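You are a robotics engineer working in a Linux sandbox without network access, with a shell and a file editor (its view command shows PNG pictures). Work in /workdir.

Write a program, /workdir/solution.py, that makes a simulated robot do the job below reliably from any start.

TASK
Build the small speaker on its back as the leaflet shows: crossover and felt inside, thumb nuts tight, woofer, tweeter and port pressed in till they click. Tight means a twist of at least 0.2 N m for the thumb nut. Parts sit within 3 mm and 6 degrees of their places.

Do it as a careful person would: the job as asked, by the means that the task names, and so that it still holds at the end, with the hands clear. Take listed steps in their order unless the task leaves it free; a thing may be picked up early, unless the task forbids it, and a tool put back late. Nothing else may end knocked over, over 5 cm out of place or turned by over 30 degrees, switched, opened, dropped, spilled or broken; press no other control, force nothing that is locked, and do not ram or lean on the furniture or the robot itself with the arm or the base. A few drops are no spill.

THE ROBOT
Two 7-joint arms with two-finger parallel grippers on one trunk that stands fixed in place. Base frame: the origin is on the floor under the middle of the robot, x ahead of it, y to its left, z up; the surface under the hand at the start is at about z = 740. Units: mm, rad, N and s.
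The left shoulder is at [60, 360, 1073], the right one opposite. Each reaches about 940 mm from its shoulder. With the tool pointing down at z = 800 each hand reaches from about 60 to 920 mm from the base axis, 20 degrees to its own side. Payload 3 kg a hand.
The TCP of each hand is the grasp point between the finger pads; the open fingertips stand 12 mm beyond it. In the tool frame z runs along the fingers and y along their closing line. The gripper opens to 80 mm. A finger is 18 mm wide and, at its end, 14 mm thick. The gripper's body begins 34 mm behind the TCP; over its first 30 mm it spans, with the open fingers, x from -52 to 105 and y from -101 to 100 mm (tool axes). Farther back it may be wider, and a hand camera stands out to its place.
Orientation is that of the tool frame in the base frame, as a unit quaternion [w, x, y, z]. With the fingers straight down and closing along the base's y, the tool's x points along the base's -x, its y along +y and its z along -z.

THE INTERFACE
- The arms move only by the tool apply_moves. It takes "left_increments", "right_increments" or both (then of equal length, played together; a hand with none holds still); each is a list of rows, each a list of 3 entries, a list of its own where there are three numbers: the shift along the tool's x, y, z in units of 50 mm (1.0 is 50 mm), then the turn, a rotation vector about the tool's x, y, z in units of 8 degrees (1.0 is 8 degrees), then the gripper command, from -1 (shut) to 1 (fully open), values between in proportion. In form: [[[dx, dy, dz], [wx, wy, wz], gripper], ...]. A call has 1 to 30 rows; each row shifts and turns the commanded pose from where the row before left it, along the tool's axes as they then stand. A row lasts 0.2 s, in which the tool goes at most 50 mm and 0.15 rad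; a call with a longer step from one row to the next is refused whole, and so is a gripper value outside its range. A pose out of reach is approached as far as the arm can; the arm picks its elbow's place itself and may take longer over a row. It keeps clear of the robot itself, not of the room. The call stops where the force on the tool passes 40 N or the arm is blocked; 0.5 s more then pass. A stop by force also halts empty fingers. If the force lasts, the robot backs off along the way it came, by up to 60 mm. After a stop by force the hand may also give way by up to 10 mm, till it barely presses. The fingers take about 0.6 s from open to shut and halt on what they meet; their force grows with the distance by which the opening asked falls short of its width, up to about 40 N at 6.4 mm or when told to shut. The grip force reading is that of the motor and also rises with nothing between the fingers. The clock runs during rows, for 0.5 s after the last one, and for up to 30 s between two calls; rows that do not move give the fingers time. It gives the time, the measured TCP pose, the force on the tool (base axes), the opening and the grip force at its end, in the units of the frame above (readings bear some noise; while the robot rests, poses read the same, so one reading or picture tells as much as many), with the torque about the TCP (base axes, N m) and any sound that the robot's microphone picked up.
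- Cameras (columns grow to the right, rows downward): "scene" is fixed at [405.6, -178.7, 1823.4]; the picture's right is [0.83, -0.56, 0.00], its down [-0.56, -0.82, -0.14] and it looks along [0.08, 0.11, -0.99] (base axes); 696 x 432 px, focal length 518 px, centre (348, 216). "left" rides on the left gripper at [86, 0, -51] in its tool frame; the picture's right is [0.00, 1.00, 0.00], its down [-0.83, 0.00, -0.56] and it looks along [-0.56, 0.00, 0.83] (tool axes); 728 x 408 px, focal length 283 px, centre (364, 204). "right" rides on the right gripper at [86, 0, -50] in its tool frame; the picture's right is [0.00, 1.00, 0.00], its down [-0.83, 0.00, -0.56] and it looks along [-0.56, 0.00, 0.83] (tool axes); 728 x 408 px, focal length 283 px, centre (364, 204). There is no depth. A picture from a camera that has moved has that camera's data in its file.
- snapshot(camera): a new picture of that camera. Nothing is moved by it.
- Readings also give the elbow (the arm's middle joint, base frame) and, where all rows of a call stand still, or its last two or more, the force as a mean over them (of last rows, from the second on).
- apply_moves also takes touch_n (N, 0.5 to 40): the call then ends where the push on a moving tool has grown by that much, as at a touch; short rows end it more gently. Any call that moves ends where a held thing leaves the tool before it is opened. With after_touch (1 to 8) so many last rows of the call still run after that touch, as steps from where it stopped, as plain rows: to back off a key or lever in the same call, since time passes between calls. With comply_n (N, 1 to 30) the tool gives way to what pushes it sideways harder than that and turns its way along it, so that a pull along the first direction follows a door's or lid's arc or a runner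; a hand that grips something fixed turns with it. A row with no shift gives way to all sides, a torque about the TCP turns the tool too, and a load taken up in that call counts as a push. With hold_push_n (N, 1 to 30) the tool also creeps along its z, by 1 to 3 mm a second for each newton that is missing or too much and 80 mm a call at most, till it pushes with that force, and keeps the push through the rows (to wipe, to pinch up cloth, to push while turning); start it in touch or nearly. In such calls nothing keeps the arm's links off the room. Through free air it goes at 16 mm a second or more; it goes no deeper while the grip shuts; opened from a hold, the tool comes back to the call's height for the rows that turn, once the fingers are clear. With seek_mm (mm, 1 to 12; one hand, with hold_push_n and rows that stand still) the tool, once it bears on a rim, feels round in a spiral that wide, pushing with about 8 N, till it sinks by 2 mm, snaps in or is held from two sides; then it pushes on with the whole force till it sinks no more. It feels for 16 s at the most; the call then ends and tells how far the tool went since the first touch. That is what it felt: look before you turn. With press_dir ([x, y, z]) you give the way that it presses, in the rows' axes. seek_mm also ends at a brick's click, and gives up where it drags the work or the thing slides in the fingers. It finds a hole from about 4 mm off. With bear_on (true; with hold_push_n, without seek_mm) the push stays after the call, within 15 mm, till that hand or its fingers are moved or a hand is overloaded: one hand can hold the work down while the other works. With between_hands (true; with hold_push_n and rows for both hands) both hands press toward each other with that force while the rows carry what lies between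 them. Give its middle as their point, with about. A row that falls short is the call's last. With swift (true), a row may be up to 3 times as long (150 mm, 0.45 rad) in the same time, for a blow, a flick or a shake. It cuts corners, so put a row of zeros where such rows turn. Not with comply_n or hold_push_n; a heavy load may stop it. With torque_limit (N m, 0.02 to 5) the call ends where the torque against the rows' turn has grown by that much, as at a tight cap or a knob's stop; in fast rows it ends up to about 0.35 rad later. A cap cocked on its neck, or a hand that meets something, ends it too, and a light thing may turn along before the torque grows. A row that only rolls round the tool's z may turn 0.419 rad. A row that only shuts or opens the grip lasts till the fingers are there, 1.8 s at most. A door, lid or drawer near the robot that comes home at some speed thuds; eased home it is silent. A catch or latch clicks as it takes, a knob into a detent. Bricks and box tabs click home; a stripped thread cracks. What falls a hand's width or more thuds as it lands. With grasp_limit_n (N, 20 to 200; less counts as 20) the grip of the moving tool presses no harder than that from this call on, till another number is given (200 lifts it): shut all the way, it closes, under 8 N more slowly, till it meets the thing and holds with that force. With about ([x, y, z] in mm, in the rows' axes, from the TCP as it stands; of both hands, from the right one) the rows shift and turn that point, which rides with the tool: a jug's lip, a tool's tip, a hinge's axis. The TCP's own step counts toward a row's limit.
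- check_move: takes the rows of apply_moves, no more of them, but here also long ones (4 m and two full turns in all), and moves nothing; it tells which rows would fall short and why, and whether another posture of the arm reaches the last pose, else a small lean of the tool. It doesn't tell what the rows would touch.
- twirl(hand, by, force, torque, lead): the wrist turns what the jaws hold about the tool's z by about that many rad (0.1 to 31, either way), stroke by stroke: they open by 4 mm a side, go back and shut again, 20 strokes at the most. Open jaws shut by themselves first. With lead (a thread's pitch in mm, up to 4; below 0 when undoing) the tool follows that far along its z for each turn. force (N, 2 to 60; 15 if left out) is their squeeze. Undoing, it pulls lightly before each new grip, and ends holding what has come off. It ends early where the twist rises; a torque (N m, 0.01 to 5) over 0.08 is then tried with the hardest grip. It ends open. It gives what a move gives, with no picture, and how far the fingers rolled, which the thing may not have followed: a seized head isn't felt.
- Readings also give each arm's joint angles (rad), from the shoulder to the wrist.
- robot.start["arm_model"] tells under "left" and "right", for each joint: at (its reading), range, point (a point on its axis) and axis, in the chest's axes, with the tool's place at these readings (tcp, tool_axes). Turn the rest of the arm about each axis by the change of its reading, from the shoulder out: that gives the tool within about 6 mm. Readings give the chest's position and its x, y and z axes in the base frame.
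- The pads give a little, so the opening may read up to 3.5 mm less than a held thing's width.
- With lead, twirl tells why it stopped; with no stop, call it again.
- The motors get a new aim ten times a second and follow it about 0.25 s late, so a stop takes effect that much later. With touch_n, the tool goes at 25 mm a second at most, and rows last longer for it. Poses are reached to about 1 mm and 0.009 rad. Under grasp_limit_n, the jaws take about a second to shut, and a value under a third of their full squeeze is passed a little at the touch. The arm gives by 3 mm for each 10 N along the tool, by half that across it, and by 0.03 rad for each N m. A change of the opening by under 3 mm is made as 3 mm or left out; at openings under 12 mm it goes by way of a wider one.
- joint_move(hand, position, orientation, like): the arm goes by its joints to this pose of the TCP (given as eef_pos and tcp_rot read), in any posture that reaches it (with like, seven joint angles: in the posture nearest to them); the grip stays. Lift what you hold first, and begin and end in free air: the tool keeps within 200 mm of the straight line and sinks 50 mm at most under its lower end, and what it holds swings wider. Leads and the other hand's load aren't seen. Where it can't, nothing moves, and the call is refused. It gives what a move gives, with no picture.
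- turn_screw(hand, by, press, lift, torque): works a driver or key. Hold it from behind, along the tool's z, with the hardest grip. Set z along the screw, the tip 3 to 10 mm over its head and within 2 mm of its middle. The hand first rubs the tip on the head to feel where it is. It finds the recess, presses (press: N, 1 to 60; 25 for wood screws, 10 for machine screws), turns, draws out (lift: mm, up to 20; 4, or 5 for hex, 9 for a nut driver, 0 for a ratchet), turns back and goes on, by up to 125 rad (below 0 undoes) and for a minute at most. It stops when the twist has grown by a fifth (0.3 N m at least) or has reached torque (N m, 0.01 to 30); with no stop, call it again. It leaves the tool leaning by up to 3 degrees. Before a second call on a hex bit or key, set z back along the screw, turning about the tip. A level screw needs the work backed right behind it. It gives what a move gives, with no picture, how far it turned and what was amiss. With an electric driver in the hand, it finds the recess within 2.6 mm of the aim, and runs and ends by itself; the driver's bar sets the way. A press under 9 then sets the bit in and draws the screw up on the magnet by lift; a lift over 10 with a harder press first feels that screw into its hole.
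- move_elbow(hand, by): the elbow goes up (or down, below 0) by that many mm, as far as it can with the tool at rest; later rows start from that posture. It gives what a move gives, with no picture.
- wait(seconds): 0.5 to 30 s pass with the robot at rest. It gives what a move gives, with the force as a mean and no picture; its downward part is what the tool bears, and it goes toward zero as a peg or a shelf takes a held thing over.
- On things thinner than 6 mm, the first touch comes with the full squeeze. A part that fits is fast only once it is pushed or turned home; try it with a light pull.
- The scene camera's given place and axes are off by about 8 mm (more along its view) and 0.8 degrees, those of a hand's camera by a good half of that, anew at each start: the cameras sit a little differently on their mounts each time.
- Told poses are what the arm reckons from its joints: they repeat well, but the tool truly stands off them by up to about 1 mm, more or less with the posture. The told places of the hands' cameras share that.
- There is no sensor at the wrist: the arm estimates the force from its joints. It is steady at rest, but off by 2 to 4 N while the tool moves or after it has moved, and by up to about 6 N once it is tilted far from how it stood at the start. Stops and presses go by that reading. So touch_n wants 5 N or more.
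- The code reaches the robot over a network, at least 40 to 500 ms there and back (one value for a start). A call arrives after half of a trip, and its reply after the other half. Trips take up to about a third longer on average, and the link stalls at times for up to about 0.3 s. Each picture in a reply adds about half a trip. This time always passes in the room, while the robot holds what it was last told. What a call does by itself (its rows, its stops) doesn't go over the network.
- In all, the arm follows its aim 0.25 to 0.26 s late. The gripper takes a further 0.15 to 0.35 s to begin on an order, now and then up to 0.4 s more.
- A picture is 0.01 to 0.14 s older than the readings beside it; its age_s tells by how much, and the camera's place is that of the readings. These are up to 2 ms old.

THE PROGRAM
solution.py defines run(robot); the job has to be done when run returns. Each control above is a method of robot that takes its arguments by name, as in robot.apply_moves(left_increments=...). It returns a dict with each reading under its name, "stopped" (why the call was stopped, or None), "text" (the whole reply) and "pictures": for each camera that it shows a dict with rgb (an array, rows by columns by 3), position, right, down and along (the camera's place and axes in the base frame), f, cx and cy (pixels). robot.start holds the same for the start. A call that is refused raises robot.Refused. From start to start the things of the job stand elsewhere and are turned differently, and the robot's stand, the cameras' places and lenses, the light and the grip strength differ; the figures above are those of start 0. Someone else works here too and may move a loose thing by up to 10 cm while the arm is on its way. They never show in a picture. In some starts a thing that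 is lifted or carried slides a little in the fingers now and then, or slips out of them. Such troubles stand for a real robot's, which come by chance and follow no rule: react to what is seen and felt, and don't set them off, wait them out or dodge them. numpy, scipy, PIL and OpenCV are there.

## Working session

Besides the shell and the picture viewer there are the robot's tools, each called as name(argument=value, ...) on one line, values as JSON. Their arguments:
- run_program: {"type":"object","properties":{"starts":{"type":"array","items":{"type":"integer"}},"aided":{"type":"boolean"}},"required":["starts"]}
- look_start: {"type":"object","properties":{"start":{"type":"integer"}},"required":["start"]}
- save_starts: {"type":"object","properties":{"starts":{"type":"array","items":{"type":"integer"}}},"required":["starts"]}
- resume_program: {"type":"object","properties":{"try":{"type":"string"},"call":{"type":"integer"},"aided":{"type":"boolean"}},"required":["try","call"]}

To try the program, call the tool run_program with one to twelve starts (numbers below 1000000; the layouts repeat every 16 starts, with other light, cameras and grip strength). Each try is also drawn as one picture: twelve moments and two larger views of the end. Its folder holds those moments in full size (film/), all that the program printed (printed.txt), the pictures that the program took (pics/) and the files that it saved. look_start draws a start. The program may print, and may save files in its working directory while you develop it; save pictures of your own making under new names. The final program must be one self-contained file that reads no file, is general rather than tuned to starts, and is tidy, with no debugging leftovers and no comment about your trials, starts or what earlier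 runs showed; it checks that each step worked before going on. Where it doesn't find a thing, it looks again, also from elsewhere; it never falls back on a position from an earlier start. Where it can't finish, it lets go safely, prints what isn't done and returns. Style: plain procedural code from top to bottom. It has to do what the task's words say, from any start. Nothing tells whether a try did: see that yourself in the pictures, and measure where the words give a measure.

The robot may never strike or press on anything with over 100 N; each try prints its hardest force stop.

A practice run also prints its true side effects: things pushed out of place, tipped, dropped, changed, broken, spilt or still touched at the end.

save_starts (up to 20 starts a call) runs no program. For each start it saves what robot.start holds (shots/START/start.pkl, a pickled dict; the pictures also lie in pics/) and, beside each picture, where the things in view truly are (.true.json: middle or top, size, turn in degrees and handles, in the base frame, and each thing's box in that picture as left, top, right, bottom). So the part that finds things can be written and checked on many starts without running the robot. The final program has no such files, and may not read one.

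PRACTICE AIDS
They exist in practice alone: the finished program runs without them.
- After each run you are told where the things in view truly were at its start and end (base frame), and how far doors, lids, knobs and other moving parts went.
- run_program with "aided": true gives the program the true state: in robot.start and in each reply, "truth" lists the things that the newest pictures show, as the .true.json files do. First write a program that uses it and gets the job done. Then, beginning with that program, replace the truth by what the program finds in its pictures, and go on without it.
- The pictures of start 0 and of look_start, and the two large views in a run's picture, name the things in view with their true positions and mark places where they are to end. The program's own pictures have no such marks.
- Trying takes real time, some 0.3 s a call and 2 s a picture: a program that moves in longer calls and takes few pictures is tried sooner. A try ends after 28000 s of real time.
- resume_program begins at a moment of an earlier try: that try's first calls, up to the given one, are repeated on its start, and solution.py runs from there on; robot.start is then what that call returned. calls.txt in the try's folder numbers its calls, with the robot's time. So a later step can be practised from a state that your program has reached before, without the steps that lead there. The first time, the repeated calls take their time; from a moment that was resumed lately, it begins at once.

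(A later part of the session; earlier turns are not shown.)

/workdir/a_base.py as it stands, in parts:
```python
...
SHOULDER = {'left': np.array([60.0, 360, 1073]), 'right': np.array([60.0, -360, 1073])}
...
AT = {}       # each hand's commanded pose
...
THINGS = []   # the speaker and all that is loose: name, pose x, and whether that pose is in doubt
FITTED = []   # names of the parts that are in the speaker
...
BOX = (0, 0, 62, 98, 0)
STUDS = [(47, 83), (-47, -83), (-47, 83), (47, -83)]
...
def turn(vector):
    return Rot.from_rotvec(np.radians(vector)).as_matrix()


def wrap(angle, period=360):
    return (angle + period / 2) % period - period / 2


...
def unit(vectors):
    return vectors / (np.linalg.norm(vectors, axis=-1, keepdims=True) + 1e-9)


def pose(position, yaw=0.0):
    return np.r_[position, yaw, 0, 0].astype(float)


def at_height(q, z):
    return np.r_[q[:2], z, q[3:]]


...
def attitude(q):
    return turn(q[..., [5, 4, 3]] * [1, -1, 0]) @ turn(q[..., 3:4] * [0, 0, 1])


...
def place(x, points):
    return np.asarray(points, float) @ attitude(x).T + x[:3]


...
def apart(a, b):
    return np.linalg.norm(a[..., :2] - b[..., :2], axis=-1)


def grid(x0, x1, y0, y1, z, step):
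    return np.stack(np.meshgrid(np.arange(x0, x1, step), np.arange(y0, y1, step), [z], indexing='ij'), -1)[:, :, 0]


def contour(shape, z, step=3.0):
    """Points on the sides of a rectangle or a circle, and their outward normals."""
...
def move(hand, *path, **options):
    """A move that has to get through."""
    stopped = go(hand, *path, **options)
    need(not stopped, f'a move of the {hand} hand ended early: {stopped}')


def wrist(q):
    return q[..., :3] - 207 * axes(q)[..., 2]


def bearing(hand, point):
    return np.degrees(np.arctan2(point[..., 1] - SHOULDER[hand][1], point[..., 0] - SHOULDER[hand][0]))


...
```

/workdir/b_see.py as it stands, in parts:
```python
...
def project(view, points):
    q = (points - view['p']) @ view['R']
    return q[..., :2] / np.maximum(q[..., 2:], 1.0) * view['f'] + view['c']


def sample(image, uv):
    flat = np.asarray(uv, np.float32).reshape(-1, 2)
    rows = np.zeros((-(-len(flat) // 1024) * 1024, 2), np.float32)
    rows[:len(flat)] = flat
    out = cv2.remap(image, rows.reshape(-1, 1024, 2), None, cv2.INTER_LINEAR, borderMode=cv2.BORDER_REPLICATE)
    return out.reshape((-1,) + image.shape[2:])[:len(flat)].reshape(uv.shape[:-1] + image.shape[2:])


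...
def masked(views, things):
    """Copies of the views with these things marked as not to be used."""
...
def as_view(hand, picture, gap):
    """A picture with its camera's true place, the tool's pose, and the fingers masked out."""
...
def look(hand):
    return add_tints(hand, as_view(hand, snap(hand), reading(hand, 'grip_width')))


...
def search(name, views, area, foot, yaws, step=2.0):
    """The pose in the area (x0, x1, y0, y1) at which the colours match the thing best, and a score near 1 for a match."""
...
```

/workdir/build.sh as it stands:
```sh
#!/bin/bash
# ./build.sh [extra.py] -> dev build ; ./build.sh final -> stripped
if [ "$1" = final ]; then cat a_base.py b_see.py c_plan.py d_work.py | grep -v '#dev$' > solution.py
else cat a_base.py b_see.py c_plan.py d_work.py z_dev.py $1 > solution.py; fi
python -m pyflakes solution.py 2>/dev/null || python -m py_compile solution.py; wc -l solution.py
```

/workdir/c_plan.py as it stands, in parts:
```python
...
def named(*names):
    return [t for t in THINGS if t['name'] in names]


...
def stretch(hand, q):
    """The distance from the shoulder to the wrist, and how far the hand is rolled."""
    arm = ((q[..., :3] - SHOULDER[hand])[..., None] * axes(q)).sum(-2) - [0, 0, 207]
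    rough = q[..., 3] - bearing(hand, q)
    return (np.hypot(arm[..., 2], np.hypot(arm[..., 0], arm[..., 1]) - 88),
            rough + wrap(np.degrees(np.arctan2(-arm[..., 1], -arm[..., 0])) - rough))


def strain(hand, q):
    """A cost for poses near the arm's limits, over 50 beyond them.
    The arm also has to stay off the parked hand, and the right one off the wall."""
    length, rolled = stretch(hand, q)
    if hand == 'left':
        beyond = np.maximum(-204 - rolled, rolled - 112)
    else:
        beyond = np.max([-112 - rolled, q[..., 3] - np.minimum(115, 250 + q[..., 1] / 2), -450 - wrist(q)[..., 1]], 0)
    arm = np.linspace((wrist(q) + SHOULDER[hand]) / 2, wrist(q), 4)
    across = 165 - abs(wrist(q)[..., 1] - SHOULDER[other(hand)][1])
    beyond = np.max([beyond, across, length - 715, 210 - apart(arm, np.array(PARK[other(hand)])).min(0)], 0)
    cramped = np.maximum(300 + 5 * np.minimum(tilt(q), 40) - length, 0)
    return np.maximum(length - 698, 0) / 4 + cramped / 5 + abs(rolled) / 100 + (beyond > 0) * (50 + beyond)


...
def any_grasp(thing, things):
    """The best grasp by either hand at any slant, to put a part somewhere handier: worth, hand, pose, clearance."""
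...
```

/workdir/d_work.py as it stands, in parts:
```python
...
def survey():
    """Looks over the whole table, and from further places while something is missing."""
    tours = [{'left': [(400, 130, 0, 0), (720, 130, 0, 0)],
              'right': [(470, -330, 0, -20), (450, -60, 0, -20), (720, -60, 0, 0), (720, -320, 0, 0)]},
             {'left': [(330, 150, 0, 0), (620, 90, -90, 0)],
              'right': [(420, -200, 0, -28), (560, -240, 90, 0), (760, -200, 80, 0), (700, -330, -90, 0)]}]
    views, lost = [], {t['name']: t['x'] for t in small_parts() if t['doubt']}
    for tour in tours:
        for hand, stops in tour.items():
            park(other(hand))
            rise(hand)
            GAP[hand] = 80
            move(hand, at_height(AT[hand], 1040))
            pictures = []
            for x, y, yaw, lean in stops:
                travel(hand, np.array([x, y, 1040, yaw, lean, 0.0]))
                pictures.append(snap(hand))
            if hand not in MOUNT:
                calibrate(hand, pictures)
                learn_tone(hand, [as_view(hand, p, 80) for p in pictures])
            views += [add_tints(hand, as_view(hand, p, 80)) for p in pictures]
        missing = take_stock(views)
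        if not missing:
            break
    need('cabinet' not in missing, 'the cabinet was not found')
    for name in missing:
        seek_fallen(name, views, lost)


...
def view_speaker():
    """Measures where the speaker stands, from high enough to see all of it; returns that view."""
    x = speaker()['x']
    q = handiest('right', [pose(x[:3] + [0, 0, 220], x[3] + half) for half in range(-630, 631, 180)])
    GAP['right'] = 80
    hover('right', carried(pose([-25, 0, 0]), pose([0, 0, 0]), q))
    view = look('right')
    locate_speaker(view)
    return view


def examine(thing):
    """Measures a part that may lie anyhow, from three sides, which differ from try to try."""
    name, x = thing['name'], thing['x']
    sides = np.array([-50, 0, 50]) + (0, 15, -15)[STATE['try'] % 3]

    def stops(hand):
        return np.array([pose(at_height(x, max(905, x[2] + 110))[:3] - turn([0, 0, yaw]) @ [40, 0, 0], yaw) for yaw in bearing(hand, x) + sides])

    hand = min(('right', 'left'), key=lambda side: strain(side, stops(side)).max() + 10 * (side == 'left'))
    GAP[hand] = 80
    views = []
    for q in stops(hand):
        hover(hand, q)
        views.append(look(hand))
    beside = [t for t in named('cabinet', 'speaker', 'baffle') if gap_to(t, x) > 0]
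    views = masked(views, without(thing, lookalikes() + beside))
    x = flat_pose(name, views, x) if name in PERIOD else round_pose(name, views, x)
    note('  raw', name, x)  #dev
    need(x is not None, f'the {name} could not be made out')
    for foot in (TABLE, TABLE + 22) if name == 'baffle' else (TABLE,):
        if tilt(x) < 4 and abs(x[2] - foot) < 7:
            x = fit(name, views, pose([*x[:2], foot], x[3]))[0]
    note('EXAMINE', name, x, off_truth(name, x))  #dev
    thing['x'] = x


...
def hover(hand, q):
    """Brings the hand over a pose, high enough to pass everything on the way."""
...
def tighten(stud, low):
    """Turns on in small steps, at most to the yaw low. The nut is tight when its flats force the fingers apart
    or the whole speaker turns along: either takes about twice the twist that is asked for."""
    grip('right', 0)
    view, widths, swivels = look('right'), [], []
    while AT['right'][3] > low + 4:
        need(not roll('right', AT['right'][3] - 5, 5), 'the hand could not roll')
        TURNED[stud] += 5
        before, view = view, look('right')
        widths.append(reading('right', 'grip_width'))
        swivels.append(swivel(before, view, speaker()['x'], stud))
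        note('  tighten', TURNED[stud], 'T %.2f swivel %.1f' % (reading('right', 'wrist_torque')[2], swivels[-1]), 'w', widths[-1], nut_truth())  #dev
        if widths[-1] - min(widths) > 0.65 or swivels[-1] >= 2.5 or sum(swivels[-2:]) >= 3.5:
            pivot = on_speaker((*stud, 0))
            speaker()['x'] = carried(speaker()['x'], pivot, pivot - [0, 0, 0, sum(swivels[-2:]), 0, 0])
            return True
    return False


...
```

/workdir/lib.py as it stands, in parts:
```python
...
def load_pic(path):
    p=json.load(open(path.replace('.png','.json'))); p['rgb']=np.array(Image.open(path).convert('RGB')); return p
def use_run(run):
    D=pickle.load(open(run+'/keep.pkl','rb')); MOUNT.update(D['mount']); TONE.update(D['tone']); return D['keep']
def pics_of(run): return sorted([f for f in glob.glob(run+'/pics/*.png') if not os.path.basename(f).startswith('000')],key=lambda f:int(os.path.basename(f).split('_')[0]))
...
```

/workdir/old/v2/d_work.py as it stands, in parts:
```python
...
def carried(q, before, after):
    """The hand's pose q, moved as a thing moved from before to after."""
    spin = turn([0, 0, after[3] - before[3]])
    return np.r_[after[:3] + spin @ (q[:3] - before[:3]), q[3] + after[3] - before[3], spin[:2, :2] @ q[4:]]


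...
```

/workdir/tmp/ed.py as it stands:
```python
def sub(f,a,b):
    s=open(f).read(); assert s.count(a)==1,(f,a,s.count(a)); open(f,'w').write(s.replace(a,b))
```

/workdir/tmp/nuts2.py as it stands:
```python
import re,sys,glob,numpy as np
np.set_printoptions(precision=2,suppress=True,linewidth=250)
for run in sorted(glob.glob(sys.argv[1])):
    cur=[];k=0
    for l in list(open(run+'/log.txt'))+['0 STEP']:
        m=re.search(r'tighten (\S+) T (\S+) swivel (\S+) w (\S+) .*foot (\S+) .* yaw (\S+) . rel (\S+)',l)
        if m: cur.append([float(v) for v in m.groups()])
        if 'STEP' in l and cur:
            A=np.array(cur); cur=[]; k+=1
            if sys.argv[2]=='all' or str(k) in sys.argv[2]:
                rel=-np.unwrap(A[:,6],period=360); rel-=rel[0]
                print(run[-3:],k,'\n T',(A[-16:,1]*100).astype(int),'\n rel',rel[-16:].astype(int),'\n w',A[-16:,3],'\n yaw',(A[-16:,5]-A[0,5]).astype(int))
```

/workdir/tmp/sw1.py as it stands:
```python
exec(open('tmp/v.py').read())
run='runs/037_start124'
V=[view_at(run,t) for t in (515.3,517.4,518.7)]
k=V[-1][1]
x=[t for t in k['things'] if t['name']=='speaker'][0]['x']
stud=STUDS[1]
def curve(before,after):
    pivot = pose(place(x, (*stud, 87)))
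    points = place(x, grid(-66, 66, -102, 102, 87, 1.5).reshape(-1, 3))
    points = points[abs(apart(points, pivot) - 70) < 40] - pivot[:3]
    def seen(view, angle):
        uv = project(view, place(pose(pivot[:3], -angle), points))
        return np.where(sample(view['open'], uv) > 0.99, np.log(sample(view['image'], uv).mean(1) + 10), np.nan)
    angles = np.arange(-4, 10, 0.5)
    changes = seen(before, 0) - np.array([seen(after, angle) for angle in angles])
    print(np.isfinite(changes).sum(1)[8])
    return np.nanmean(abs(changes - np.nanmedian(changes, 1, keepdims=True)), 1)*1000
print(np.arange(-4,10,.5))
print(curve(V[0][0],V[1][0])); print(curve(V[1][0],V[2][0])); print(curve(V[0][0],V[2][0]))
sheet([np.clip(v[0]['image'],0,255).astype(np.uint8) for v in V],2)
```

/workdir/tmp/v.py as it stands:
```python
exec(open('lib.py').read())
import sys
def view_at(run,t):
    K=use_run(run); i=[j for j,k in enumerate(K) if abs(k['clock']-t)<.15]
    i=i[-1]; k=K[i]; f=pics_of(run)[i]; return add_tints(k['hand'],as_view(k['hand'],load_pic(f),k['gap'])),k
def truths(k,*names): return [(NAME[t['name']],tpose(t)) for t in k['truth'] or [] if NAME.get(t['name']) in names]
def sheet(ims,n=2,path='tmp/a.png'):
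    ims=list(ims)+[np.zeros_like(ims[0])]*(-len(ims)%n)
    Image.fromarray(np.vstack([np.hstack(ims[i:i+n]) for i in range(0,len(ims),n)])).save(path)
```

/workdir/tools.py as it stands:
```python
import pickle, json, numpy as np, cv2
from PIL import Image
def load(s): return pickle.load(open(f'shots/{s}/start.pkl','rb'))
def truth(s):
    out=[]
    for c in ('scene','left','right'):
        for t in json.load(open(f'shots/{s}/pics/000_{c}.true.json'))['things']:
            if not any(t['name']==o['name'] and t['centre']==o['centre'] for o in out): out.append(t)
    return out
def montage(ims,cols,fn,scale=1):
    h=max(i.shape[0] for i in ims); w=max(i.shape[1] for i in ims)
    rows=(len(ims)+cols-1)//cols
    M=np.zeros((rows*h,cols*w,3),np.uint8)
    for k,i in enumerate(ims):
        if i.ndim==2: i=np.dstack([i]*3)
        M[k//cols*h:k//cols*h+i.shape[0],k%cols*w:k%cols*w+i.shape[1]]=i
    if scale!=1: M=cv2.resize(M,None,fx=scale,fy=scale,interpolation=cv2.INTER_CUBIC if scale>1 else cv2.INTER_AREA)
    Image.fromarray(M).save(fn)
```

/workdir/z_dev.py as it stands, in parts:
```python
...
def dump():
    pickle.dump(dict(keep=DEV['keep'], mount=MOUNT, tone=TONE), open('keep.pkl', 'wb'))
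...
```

View /workdir/tmp/a.png

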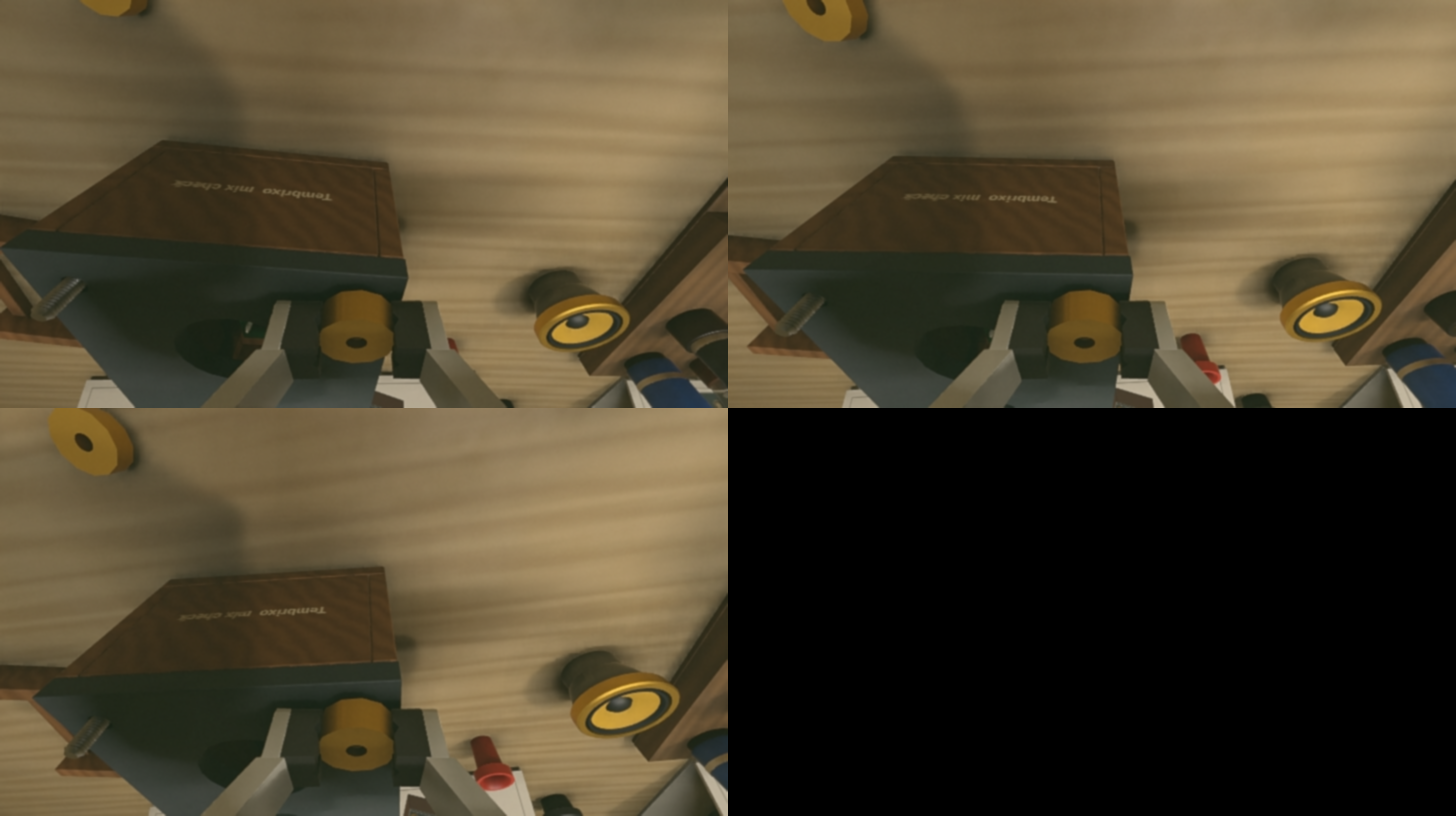

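```bash
cd /workdir && cat > tmp/sw2.py <<'EOF'
exec(open('tmp/v.py').read())
import re
out=[]
def pts(x,stud):
    pivot = pose(place(x, (*stud, 87)))
    points = place(x, grid(-66, 66, -102, 102, 87, 1.5).reshape(-1, 3))
    return pivot, points[abs(apart(points, pivot) - 70) < 40] - pivot[:3]
angles = np.arange(-4, 10, 0.5)
def est(before,after,x,stud,key):
    pivot,points=pts(x,stud)
    def seen(view, angle):
        uv = project(view, place(pose(pivot[:3], -angle), points))
        return np.where(sample(view['open'], uv) > 0.99, sample(view[key], uv), np.nan)
    changes = seen(before, 0) - np.array([seen(after, angle) for angle in angles])
    c=np.nanmean(abs(changes - np.nanmedian(changes, 1, keepdims=True)), 1)
    return angles[c.argmin()]
def prep(v):
    L=np.log(v['image'].mean(2)+10); v['a']=L
    v['b']=L-cv2.GaussianBlur(L,(0,0),8)
    v['c']=L-cv2.GaussianBlur(L,(0,0),4)
    v['d']=cv2.GaussianBlur(L,(0,0),1.5)-cv2.GaussianBlur(L,(0,0),6)
    return v
for run in sorted(sum([glob.glob(p) for p in sys.argv[2:]],[])):
    K=use_run(run); F=pics_of(run); last=None; n=-1; prev=None
    for l in open(run+'/log.txt'):
        m=re.search(r'STEP thumb nut (\d)',l)
        if m: n=int(m.group(1))-1
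        m=re.search(r' pic (\d+)',l)
        if m: last=int(m.group(1))
        m=re.search(r'tighten (\S+) T (\S+) swivel (\S+) w (\S+)',l)
        if m:
            def V(i): return prep(as_view('right',load_pic(F[i]),K[i]['gap']))
            a=prev[1] if prev and prev[0]==last-1 else V(last-1); b=V(last); prev=(last,b)
            x=[t for t in K[last]['things'] if t['name']=='speaker'][0]['x']
            ty=[[t for t in K[i]['truth'] or [] if t['name']=='baffle board'] for i in (last-1,last)]
            if not all(ty): continue
            # truth from yaw (rounded) 
            tr=wrap(ty[0][0]['yaw']-ty[1][0]['yaw'])
            out.append((run,last,float(m.group(1)),float(m.group(2)),tr,*[est(a,b,x,STUDS[n],k) for k in 'abcd']))
pickle.dump(out,open(sys.argv[1],'wb'))
EOF
(timeout 560 python tmp/sw2.py tmp/sw_a.pkl 'runs/036*' 'runs/037*' & timeout 560 python tmp/sw2.py tmp/sw_b.pkl 'runs/032*' 'runs/035*' ; wait) 2>&1 | tail -5
cat > tmp/sw3.py <<'EOF'
import pickle,numpy as np
O=pickle.load(open('tmp/sw_a.pkl','rb'))+pickle.load(open('tmp/sw_b.pkl','rb'))
A=np.array([o[2:] for o in O]); print(len(A))
free=(A[:,0]<2150)&(abs(A[:,2])<=1)
for k in range(3,7):
    e=A[:,k]-A[:,2]
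    print(k,'err rms %.2f'%e.std(),'|e|>=2:',(abs(e)>=2).sum(),'free est hist',dict(zip(*np.unique(A[free,k],return_counts=True))), 'true>=3 est',dict(zip(*np.unique(A[A[:,2]>=3,k],return_counts=True))))
EOF
python tmp/sw3.py | sed 's/np.float64//g; s/np.int64//g'
```

```text
    uv = project(view, place(pose(pivot[:3], -angle), points))
  File "b_see", line 5, in project
    pivot = pose(place(x, (*stud, 87)))
           ~~~~~^^^^^^^^^^^^^^^^^^^^^^^
ValueError: operands could not be broadcast together with shapes (5218,2) (408,728) Traceback (most recent call last):
  File "/workdir/tmp/sw3.py", line 2, in <module>
    O=pickle.load(open('tmp/sw_a.pkl','rb'))+pickle.load(open('tmp/sw_b.pkl','rb'))
                  ~~~~^^^^^^^^^^^^^^^^^^^^^
FileNotFoundError: [Errno 2] No such file or directory: 'tmp/sw_a.pkl'
```

```bash
cd /workdir && sed -i "s/v\['a'\]=L/v['A']=L/; s/v\['b'\]=/v['B']=/; s/v\['c'\]=/v['C']=/; s/v\['d'\]=/v['D']=/; s/for k in 'abcd'/for k in 'ABCD'/" tmp/sw2.py
(timeout 560 python tmp/sw2.py tmp/sw_a.pkl 'runs/036*' 'runs/037*' & timeout 560 python tmp/sw2.py tmp/sw_b.pkl 'runs/032*' 'runs/035*' ; wait) 2>&1 | tail -5
python tmp/sw3.py | sed 's/np.float64//g; s/np.int64//g'
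```

```text
1899
3 err rms 0.37 |e|>=2: 3 free est hist {(-0.5): (18), (0.0): (441), (0.5): (161), (1.0): (1), (3.0): (1)} true>=3 est {(2.0): (3), (2.5): (6), (3.0): (1), (3.5): (5), (4.0): (3), (4.5): (3), (5.0): (2)}
4 err rms 0.33 |e|>=2: 1 free est hist {(-0.5): (32), (0.0): (519), (0.5): (70), (3.0): (1)} true>=3 est {(2.0): (4), (2.5): (5), (3.0): (1), (3.5): (5), (4.0): (3), (4.5): (1), (5.0): (4)}
5 err rms 0.32 |e|>=2: 0 free est hist {(-0.5): (37), (0.0): (525), (0.5): (59), (1.5): (1)} true>=3 est {(2.0): (4), (2.5): (5), (3.0): (1), (3.5): (5), (4.0): (3), (4.5): (1), (5.0): (4)}
6 err rms 0.32 |e|>=2: 1 free est hist {(-0.5): (30), (0.0): (522), (0.5): (69), (3.0): (1)} true>=3 est {(2.0): (4), (2.5): (5), (3.0): (1), (3.5): (4), (4.0): (4), (4.5): (2), (5.0): (3)}
```

```bash
cd /workdir && cat >> tmp/sw1.py <<'EOF'
pivot = pose(place(x, (*stud, 87)))
G=place(x, grid(-66, 66, -102, 102, 87, 0.4))
ims=[]
for v,_ in V:
    uv=project(v,G); im=np.clip(sample(v['image'],uv)*2.2,0,255); m=(sample(v['open'],uv)>.99)&(abs(apart(G,pivot)-70)<40)
    im[~m]*=.35; ims.append(im.astype(np.uint8))
sheet(ims,2); print(x,[v[0]['tcp'] for v in V],pivot)
EOF
python tmp/sw1.py | tail -1
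```

```text
[ 667.29 -117.3   740.    263.15    0.      0.  ] [array([589.4 , -60.73, 842.52]), array([589.34, -61.08, 842.85]), array([589.28, -61.01, 842.76])] [590.49 -60.74 827.     0.     0.     0.  ]
```

View /workdir/tmp/a.png

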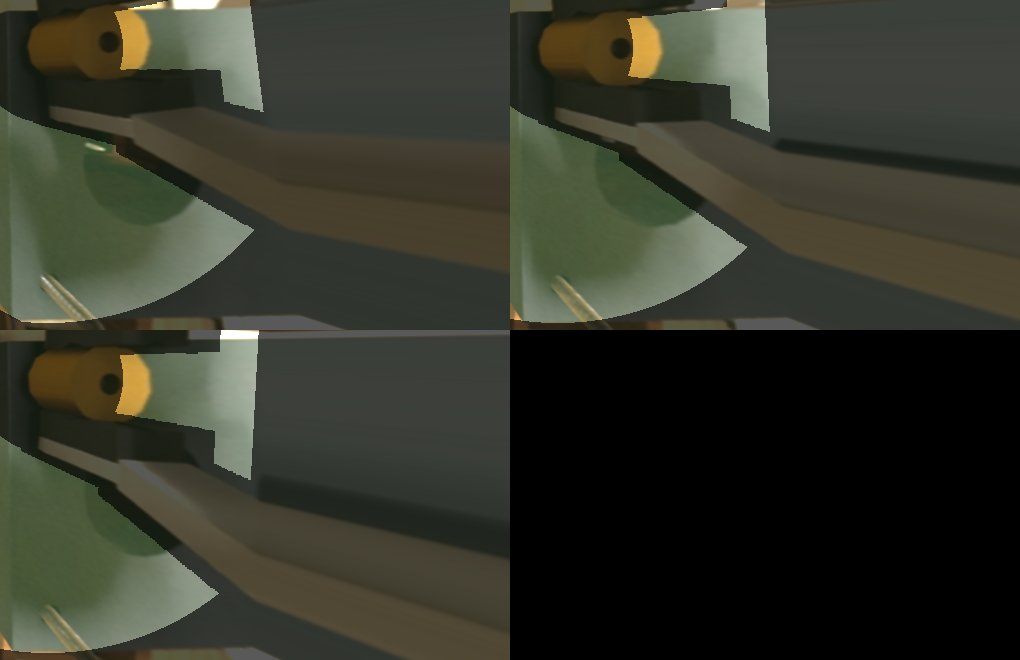

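```bash
cd /workdir && python - <<'EOF'
s=open('tmp/sw2.py').read()
a=s.index('def pts'); b=s.index('for run in sorted')
s=s[:a]+'''angles = np.arange(-4, 10, 0.5)
def est(before,after,x,stud,key):
    pivot = pose(place(x, (*stud, 87)))
    points = place(x, grid(-66, 66, -102, 102, 87, 1.5).reshape(-1, 3))
    if key in 'CD':
        wall, normals = (np.vstack(p) for p in zip(*[contour(BOX, z, 1.5) for z in np.arange(0, 86, 1.5)]))
        wall, normals = place(x, wall), normals @ attitude(x).T
        points = np.vstack([points, wall[(unit(after['p'] - wall) * normals).sum(1) > 0.15]])
    points = points[abs(apart(points, pivot) - 70) < 40] - pivot[:3]
    if key != 'A': before, after = masked([before, after], [dict(name='nut', x=pose(place(x, (*s, 87)))) for s in STUDS])
    def seen(view, angle):
        uv = project(view, place(pose(pivot[:3], -angle), points))
        return np.where(sample(view['open'], uv) > 0.99, sample(view['A' if key=='D' else 'C'], uv), np.nan)
    changes = seen(before, 0) - np.array([seen(after, angle) for angle in angles])
    c=np.nanmean(abs(changes - np.nanmedian(changes, 1, keepdims=True)), 1)
    return angles[c.argmin()]
def prep(v):
    L=np.log(v['image'].mean(2)+10); v['A']=L
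    v['C']=L-cv2.GaussianBlur(L,(0,0),4)
    return v
'''+s[b:]
open('tmp/sw2.py','w').write(s)
EOF
(timeout 560 python tmp/sw2.py tmp/sw_a.pkl 'runs/036*' 'runs/035*' & timeout 560 python tmp/sw2.py tmp/sw_b.pkl 'runs/032*' 'runs/037*' ; wait) 2>&1 | tail -5
python tmp/sw3.py | sed 's/np.float64//g; s/np.int64//g'
```

```text
1899
3 err rms 0.32 |e|>=2: 0 free est hist {(-0.5): (37), (0.0): (525), (0.5): (59), (1.5): (1)} true>=3 est {(2.0): (4), (2.5): (5), (3.0): (1), (3.5): (5), (4.0): (3), (4.5): (1), (5.0): (4)}
4 err rms 0.33 |e|>=2: 2 free est hist {(-0.5): (50), (0.0): (506), (0.5): (64), (2.0): (1), (2.5): (1)} true>=3 est {(2.0): (4), (2.5): (5), (3.0): (1), (3.5): (4), (4.0): (4), (4.5): (1), (5.0): (4)}
5 err rms 0.32 |e|>=2: 1 free est hist {(-0.5): (47), (0.0): (523), (0.5): (51), (2.0): (1)} true>=3 est {(2.0): (5), (2.5): (4), (3.0): (1), (3.5): (4), (4.0): (4), (4.5): (1), (5.0): (4)}
6 err rms 0.36 |e|>=2: 1 free est hist {(-0.5): (26), (0.0): (476), (0.5): (118), (1.0): (2)} true>=3 est {(2.0): (5), (2.5): (4), (3.0): (1), (3.5): (5), (4.0): (3), (4.5): (3), (5.0): (2)}
```

```bash
cd /workdir && python tmp/nuts2.py runs/036_start124 14; python tmp/nuts2.py runs/036_start121 1;  python tmp/nuts2.py runs/037_start118 124; python tmp/nuts2.py runs/037_start123 4
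```

```text
124 1 
 T [  1  -1   2  -3 -16   0  13  11  17  19  22   5  15  16  -9   8] 
 rel [31 36 41 43 48 54 60 64 69 74 78 82 82 82 83 82] 
 w [23.8 23.8 23.8 23.8 23.8 23.8 23.8 23.8 23.8 23.8 23.8 23.8 24.1 24.1 23.8 23.4] 
 yaw [ 1  1  1  1  1  2  2  2  2  2  1  1  1  0  0 -1]
124 4 
 T [  0   5  -1  -5  -9   3 -10   8   5  21  27  23  20  40  49  28] 
 rel [10 15 21 26 31 35 41 45 50 55 59 64 68 72 77 78] 
 w [22.4 22.4 22.4 22.4 22.4 22.4 22.4 22.4 22.4 22.4 22.4 22.4 22.4 22.4 22.4 23.1] 
 yaw [0 0 0 0 0 0 0 0 0 0 0 0 0 0 0 0]
121 1 
 T [ -3  -3  -3 -19 -14  -7 -10 -10  -6  -2  17  39  12   8  15 -31] 
 rel [134 140 145 150 154 159 164 169 174 178 183 187 187 188 188 187] 
 w [23.8 23.8 23.8 23.8 23.8 23.8 23.8 23.8 23.8 23.8 23.8 23.8 24.1 24.1 23.8 23.4] 
 yaw [ 2  2  2  2  1  1  1  1  1  0  0  0  0  0  0 -1]
118 1 
 T [13 16  9 16 16 10 18 18 20 42 54 38 47 52 47] 
 rel [ 0  5  9 14 20 24 30 34 39 43 49 53 56 59 60] 
 w [22.6 22.6 22.6 22.6 22.6 22.6 22.6 22.6 22.6 22.6 22.6 22.6 22.6 22.8 23.3] 
 yaw [ 0  0  0  0  0  0  0  0  0 -1  0  0 -1 -2 -2]
118 2 
 T [ 7  5  8  6 -2  1  5  7  3 21 26 24 37 44 34 30] 
 rel [25 30 35 41 46 51 56 60 65 70 75 79 84 88 92 93] 
 w [22.6 22.6 22.6 22.6 22.6 22.6 22.6 22.6 22.6 22.6 22.6 22.6 22.6 22.6 22.8 23.3] 
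 yaw [0 0 0 0 0 0 0 0 0 0 0 0 0 0 0 0]
118 4 
 T [ 5 14  5  3  1  5 16 17 12 18 28 22 53 49 43] 
 rel [ 0  5 10 15 19 25 30 35 39 44 48 53 57 60 60] 
 w [22.6 22.6 22.6 22.6 22.6 22.6 22.6 22.6 22.6 22.6 22.6 22.6 22.6 22.8 23.3] 
 yaw [ 0  0  0  0  0  0  0  0  0  0  0  0  0 -1 -1]
123 4 
 T [ 7 28 28  3  5  6 14 20 12 25 47 47 28 27] 
 rel [ 0  5 10 15 20 25 30 35 39 43 47 51 54 55] 
 w [22.7 22.7 22.7 22.7 22.7 22.7 22.7 22.7 22.7 22.7 22.7 22.7 22.9 23.4] 
 yaw [ 0  0  0  0  0  0  0  0 -1 -1 -1 -1 -1 -1]
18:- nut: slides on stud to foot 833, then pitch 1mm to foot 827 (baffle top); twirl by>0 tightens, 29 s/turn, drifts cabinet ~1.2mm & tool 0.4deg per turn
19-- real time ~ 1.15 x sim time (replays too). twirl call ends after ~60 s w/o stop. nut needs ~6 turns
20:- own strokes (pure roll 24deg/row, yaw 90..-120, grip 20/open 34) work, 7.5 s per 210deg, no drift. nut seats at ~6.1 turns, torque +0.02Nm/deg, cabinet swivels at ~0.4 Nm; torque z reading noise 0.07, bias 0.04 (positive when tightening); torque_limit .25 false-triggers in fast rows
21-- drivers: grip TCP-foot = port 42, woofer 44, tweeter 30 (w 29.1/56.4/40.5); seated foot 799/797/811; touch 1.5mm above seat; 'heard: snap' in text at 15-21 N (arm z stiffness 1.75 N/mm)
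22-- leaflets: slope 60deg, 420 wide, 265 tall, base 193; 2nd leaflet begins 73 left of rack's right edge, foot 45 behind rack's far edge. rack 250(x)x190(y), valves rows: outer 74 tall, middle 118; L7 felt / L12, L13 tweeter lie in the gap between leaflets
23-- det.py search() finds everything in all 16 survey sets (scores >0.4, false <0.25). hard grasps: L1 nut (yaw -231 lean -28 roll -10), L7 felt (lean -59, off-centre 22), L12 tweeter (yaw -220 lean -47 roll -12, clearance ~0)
--
--
32:- 036: 10/10 aided. tighten now needs a width RISE (corner grips slip at only ~0.25 Nm)
```

```bash
cd /workdir && grep -n -v " pic \|tighten\|stroke" runs/037_start127/log.txt | tail -60 | head -42 | cut -c1-260
```

```text
322: 857.5 STEP thumb nut 3
323: 863.8 hover right [ 692.  -444.   754.5  -10.     0.     0. ] 1 err [-0.2 -0.2  0.4  0.1 -0.1 -0.1] elbow [278.1, -370.1, 1316.0]
325: 869.4 find nut [ 692.8 -443.4  740.     0. ] from guess [0.8 0.6 0.  0. ] score 0.88 match 0.97 err [-0.2  0.6  0.  -0. ] tilt 0
326: 875.1 picked nut right [ 692.8 -443.4  754.5  -10.    -0.    -0. ] err [ 0.4 -0.  -0.7  0.1 -0.  -0.1] width 23.8 [1.7, -0.8, 0.5]
328: 875.1 in hand nut [ 691.8 -443.3  740.3    0.     0.     0. ] moved [-1.6  0.2  0.   0.   0.   0. ] match 0.85 sunk 0.28 err [-1.2  0.7  0.3 -0. ] tilt 0
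329: 883.9 hover right [ 802.1 -110.   846.9  100.    -0.    -0. ] 2 err [-0.3 -0.5 -0.7 -0.  -0.1 -0.1] elbow [360.0, -280.9, 1176.2]
331: 886.2 in hand nut [ 802.5 -112.   851.6  110.     0.     0. ] moved [-0.2  0.   0.   0.   0.   0. ] match 0.87 sunk 0.26 err [-0.5 -1.   0.6 -0. ] tilt 0
332: 886.2 find baffle [ 712.9 -140.3  818.   259. ] from guess [1.1 0.9 0.  0.4] score 0.42 match 0.82 err [-0.1 -0.3  0.5  0. ] tilt 0
333: 886.2 stud [-0.2 -0.7  0.   0.   0.   0. ] 0.69
334: 890.8 set in 846.9 0.0 [1.2, -1.4, -0.3]
335: 896.1 hover right [ 803.2 -110.7  890.   100.     0.     0. ] 1 err [ 0.2  0.3 -0.  -0.  -0.2 -0. ] elbow [360.0, -281.1, 1174.0]
337: 897.7 find baffle [ 713.1 -139.6  818.   258.9] from guess [ 0.4  1.4  0.  -0.1] score 0.40 match 0.84 err [ 0.1  0.4  0.5 -0.1] tilt 0
338: 897.7 find nut [ 803.4 -110.5  833.   258.9] from guess [-0.2 -1.1  0.   0. ] score 0.87 match 0.95 err [-0.6  0.5  0.   0. ] tilt 0
339: 903.0 screw [ 803.4 -110.5  842.5  100.     0.     0. ] 100 -80 nut [ 0.3 -0.2] foot 833.0 | baffle [713.0, -140.0] yaw -101.0 | rel -18.0
351: 991.8    MOVED thumb nut [641. -69. 834.] -> [647. -67. 834.] yaw 87.0 85.0 tilt 0 hands [ 430.   380.3 1050.2] [ 803.8 -110.8  842.4]
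402:1040.6 STEP thumb nut 4
403:1045.1 hover right [ 550.  -102.   754.5   -5.     0.     0. ] 1 err [-1.4 -0.3 -0.4 -0.2  0.2  0.2] elbow [201.9, -283.2, 1357.0]
405:1050.7 find nut [ 549.4 -102.2  740.     0. ] from guess [-0.6 -0.2  0.   0. ] score 0.79 match 0.88 err [-0.6 -0.2  0.   0. ] tilt 0
406:1056.2 picked nut right [ 549.4 -102.2  754.5   -5.    -0.    -0. ] err [ 0.4 -0.1 -0.6 -0.   0.   0.3] width 24.1 [-0.8, 1.0, -0.5]
408:1056.2 in hand nut [ 549.4 -102.4  739.7    0.     0.     0. ] moved [-0.5  0.1  0.   0.   0.   0. ] match 0.78 sunk 0.36 err [-0.6 -0.4 -0.3  0. ] tilt 0
409:1059.3    MOVED thumb nut [ 550. -102.  747.] -> [643. -66. 834.] yaw 90.0 84.0 tilt 0 hands [ 430.1  380.3 1050.2] [ 548.8 -102.5  900.5]
410:1065.0 hover right [ 621.6 -166.2  847.5  100.    -0.    -0. ] 1 err [-0.5 -0.  -0.3 -0.3  0.2  0. ] elbow [242.0, -306.9, 1338.9]
412:1067.2 in hand nut [ 621.6 -166.5  852.1  105.     0.     0. ] moved [-0.   0.1  0.   0.   0.   0. ] match 0.86 sunk 0.25 err [-0.4  0.5  0.1 -0. ] tilt 0
413:1067.2 find baffle [ 709.1 -133.9  818.   254. ] from guess [-3.5  4.1  0.  -4. ] score 0.45 match 0.75 err [-0.9  0.1  0.5 -0. ] tilt 0
414:1067.2 stud [0.  0.1 0.  0.  0.  0. ] 0.48
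415:1074.8 set in 847.5 -0.6000000000000227 [0.5, 0.4, 2.0]
416:1079.9 hover right [ 616.4 -156.1  890.   100.     0.     0. ] 1 err [ 0.6 -0.4 -0.2  0.2  0.2  0. ] elbow [239.8, -302.0, 1340.2]
418:1081.5 find baffle [ 709.4 -133.9  818.   253.7] from guess [ 0.2 -0.1  0.  -0.3] score 0.45 match 0.81 err [-0.6  0.1  0.5 -0.3] tilt 0
419:1081.5 find nut [ 616.5 -156.7  833.   253.7] from guess [-0. -1.  0.  0.] score 0.87 match 0.96 err [-0.5  0.3  0.  -0. ] tilt 0
420:1086.9 screw [ 616.5 -156.7  842.5  100.     0.     0. ] 100 -80 nut [ 0.3 -0.5] foot 833.0 | baffle [710.0, -134.0] yaw -106.0 | rel -58.0
480:1224.8 STEP port
481:1224.8 relocate port [782.  98. 740.   0.   0.   0.]  10.6 left [782.1  97.8 776.2 -49.7  -2.    2.4] 12.0
482:1236.0 hover left [782.1  97.8 776.2 -49.7  -2.    2.4] 1 err [-0.9 -1.1  1.1 -0.2  0.1 -0.1] elbow [350.0, 267.0, 1192.0]
483:1240.8    MOVED port tube [781.  99. 758.] -> [847.  50. 758.] yaw -73.0 -82.0 tilt 0 hands [781.4  95.4 807.8] [ 569.8 -369.9 1030. ]
485:1240.8 find port [781.6 103.8 740.    0. ] from guess [-0.4  5.8  0.   0. ] score 0.05 match 0.09 err [-65.4  53.8   0.    0. ] tilt 0
486:1240.8 TROUBLE port the port is not where it was
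493:1269.5 stock cabinet [ 708. -132.  818.  252.    0.    0.] 0.75393665
494:1269.5 stock woofer [500.  18. 740.   0.   0.   0.] 0.94 [-1.  0.  0.  0.] tilt 0
495:1269.5 stock port [848.  50. 740.   0.   0.   0.] 0.85 [1. 0. 0. 0.] tilt 0
496:1269.5 stock tweeter [742. -10. 740.   0.   0.   0.] 0.84 [1. 0. 0. 0.] tilt 0
497:1279.8 hover right [ 685.4 -126.9  960.   -16.3   -0.    -0. ] 1 err [ 0.   0.5 -0.1 -0.4 -0.2 -0.1] elbow [268.2, -297.0, 1316.1]
499:1279.8 find baffle [ 710.2 -134.6  818.   253.3] from guess [ 0.9 -0.6  0.  -0.4] score 0.71 match 0.85 err [ 0.2 -0.6  0.5  0.3] tilt 0
```

```bash
cd /workdir && sed -n 499,520p runs/037_start127/log.txt | cut -c1-330; python - <<'EOF'
exec(open('lib.py').read())
for h in ('left','right'):
  for q in ([815,50,905,-21],[847,50,780,-21],[847,50,1040,-21],[810,60,1040,-71],[847,50,905,-71]):
    print(h,q,stretch(h,pose(q[:3],q[3])), strain(h,pose(q[:3],q[3])))
EOF
```

```text
1279.8 find baffle [ 710.2 -134.6  818.   253.3] from guess [ 0.9 -0.6  0.  -0.4] score 0.71 match 0.85 err [ 0.2 -0.6  0.5  0.3] tilt 0
1289.3    EXTRA left ['left hand out of reach, approached as far as the arm can: row 15 (row 15: the arm is stretched; short by 26.0 mm and 0.07 rad)']
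1289.3 TROUBLE port the left hand did not get through: out of reach
1290.5    EXTRA left ['left hand out of reach, approached as far as the arm can: row 2 (row 2: the arm is stretched; short by 32.0 mm and 0.0 rad)']
1290.5 TROUBLE port a move of the left hand ended early: out of reach
1291.5    EXTRA left ['left hand out of reach, approached as far as the arm can: row 1 (row 1: the arm is stretched; short by 11.0 mm and 0.0 rad)']
1291.5 TROUBLE port a move of the left hand ended early: out of reach
1292.5    EXTRA left ['left hand out of reach, approached as far as the arm can: row 1 (row 1: the arm is stretched; short by 29.0 mm and 0.0 rad)']
1292.5 TROUBLE port a move of the left hand ended early: out of reach
1293.5    EXTRA left ['left hand out of reach, approached as far as the arm can: row 1 (row 1: the arm is stretched; short by 22.0 mm and 0.0 rad)']
1293.5 TROUBLE port a move of the left hand ended early: out of reach
1294.5    EXTRA left ['left hand out of reach, approached as far as the arm can: row 1 (row 1: the arm is stretched; short by 19.0 mm and 0.0 rad)']
1294.5 TROUBLE port a move of the left hand ended early: out of reach
1295.5    EXTRA left ['left hand out of reach, approached as far as the arm can: row 1 (row 1: the arm is stretched; short by 15.0 mm and 0.0 rad)']
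1295.5 TROUBLE port a move of the left hand ended early: out of reach
1296.4    EXTRA left ['left hand out of reach, approached as far as the arm can: row 1 (row 1: the arm is stretched; short by 29.0 mm and 0.0 rad)']
1296.4 TROUBLE port a move of the left hand ended early: out of reach
1297.7    EXTRA left ['left hand out of reach, approached as far as the arm can: row 1 (row 1: the arm is stretched; short by 20.0 mm and 0.0 rad)']
1297.7 TROUBLE port a move of the left hand ended early: out of reach
left [815, 50, 905, -21] (np.float64(729.2084702781597), np.float64(1.322858383755083)) 72.02381643153713
left [847, 50, 780, -21] (np.float64(762.7179654947629), np.float64(0.4995245283913654)) 113.90245211373752
left [847, 50, 1040, -21] (np.float64(777.5723084629944), np.float64(0.4995245283913654)) 132.47038082402696
left [810, 60, 1040, -71] (np.float64(740.5076968483509), np.float64(-49.198590513648185)) 86.62660696557506
left [847, 50, 905, -71] (np.float64(758.8568342503546), np.float64(-49.50047547160864)) 109.56604756765935
right [815, 50, 905, -21] (np.float64(772.127583731168), np.float64(-49.504011521811435)) 126.1545197791781
right [847, 50, 780, -21] (np.float64(804.0071939131929), np.float64(-48.51796770311124)) 165.99417206852218
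right [847, 50, 1040, -21] (np.float64(818.1121976013843), np.float64(-48.51796770311124)) 183.6254266787615
right [810, 60, 1040, -71] (np.float64(790.968801447437), np.float64(-100.24882633654697)) 150.21349007266178
right [847, 50, 905, -71] (np.float64(800.3452804035059), np.float64(-98.51796770311124)) 161.91678018141343
```

```bash
cd /workdir && python - <<'EOF'
import sys; sys.path.insert(0,'tmp')
from ed import sub
sub('b_see.py','''    points = place(x, grid(-66, 66, -102, 102, 87, 1.5).reshape(-1, 3))
    points = points[abs(apart(points, pivot) - 70) < 40] - pivot[:3]
''','''    walls, normals = map(np.vstack, zip(*[contour(BOX, z, 1.5) for z in np.arange(0, 86, 1.5)]))
    facing = (unit((after['p'] - x[:3]) @ attitude(x) - walls) * normals).sum(1) > 0.15
    points = place(x, np.vstack([grid(-66, 66, -102, 102, 87, 1.5).reshape(-1, 3), walls[facing]]))
    points = points[abs(apart(points, pivot) - 70) < 40] - pivot[:3]
    before, after = masked([before, after], [dict(name='nut', x=pose(place(x, (*s, 87)))) for s in STUDS])
''')
sub('d_work.py','''    or the whole speaker turns along: either takes about twice the twist that is asked for."""''','''    or the whole speaker turns along for more than one step: either takes about twice the twist that is asked for."""''')
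sub('d_work.py','''swivels[-1] >= 2.5 or sum(swivels[-2:]) >= 3.5:''','''np.minimum(swivels[-3:], 3).sum() >= 4.5:''')
sub('d_work.py','''pivot - [0, 0, 0, sum(swivels[-2:]), 0, 0]''','''pivot - [0, 0, 0, sum(swivels[-3:]), 0, 0]''')
sub('c_plan.py','''def strain(hand, q):''','''def within_reach(hand, q):
    """The pose q, drawn back toward the shoulder as far as the arm's length calls for."""
    back = pose(5 * unit((SHOULDER[hand] - wrist(q)) * [1, 1, 0]))
    while stretch(hand, q)[0] > 705:
        q = q + back
    return q


def strain(hand, q):''')
sub('d_work.py','move(hand, at_height(AT[hand], 1040))','move(hand, within_reach(hand, at_height(AT[hand], 1040)))')
sub('d_work.py','''        hover(hand, q)
        views.append(look(hand))''','''        hover(hand, within_reach(hand, q))
        views.append(look(hand))''')
sub('d_work.py',"hover('right', carried(pose([-25, 0, 0]), pose([0, 0, 0]), q))","hover('right', within_reach('right', carried(pose([-25, 0, 0]), pose([0, 0, 0]), q)))")
EOF
./build.sh; cat > tmp/t20.py <<'EOF'
exec(open('tmp/v.py').read())
K=use_run('runs/037_start127'); THINGS[:]=K[-1]['things']; FITTED[:]=K[-1]['fitted']
print([(t['name'],t['x'][:4]) for t in THINGS])
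p=named('port')[0]
for xy in ((848,50),(880,60),(860,0),(880,-60),(860,100),(900,-420)):
    p['x']=pose([*xy,740]); print(xy,any_grasp(p,THINGS))
for h in SHOULDER:
    for yaw in bearing(h,pose([848,50,740]))+np.array([-50,0,50]):
        q=pose(np.array([848,50,905])-turn([0,0,yaw])@[40,0,0],yaw); print(h,q,within_reach(h,q),strain(h,within_reach(h,q)))
EOF
python tmp/t20.py
```

```text
1573 solution.py
[('leaflet', array([ 886.5, -150.5,  740. ,  -90. ])), ('leaflet', array([888.5, 441.5, 740. , -89. ])), ('rack', array([718.5, 256. , 740. , -89. ])), ('speaker', array([ 709.37, -133.93,  740.  ,  253.67])), ('woofer', array([500.,  18., 740.,   0.])), ('port', array([848.,  50., 740.,   0.])), ('tweeter', array([742., -10., 740.,   0.])), ('rest', array([ 688., -316.,  740.,  270.]))]
(848, 50) (np.float64(8.930914443084532), 'left', array([846.06,  50.75, 777.  , -21.11,  21.1 ,  -8.14]), np.float64(34.0))
(880, 60) (np.float64(5.672802557037983), 'left', array([ 875.97,   60.62,  777.  , -188.78,   38.78,   -6.  ]), np.float64(19.05500030517578))
(860, 0) (np.float64(5.014412416392929), 'left', array([ 855.99,    2.07,  776.9 , -207.19,   37.88,  -19.56]), np.float64(12.94580078125))
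(880, -60) (np.float64(-4.728296468948713), 'right', array([877.32, -60.45, 777.08,  -3.07,  27.8 ,   4.61]), np.float64(1.8650000095367432))
(860, 100) (np.float64(9.149128959916823), 'left', array([858.24, 100.57, 776.95, -17.97,  19.46,  -6.29]), np.float64(19.05500030517578))
(900, -420) (np.float64(9.123840987318886), 'right', array([ 898.14, -419.84,  776.95,   -4.88,   20.54,   -1.74]), np.float64(15.810800552368164))
left [835.29  87.93 905.   -71.47   0.     0.  ] [806.98  97.86 905.   -71.47   0.     0.  ] 2.2025070540291587
left [810.78  64.64 905.   -21.47   0.     0.  ] [796.82  70.13 905.   -21.47   0.     0.  ] 1.7160660979790805
left [812.86  30.9  905.    28.53   0.     0.  ] [785.37  42.91 905.    28.53   0.     0.  ] 2.202507054029187
right [811.05  65.31 905.   -22.51   0.     0.  ] [745.79  28.36 905.   -22.51   0.     0.  ] 1.3202144838346086
right [812.52  31.54 905.    27.49   0.     0.  ] [759.29   3.84 905.    27.49   0.     0.  ] 0.8416595035240277
right [839.33  10.95 905.    77.49   0.     0.  ] [771.61 -21.28 905.    77.49   0.     0.  ] 1.3202144838345804
```

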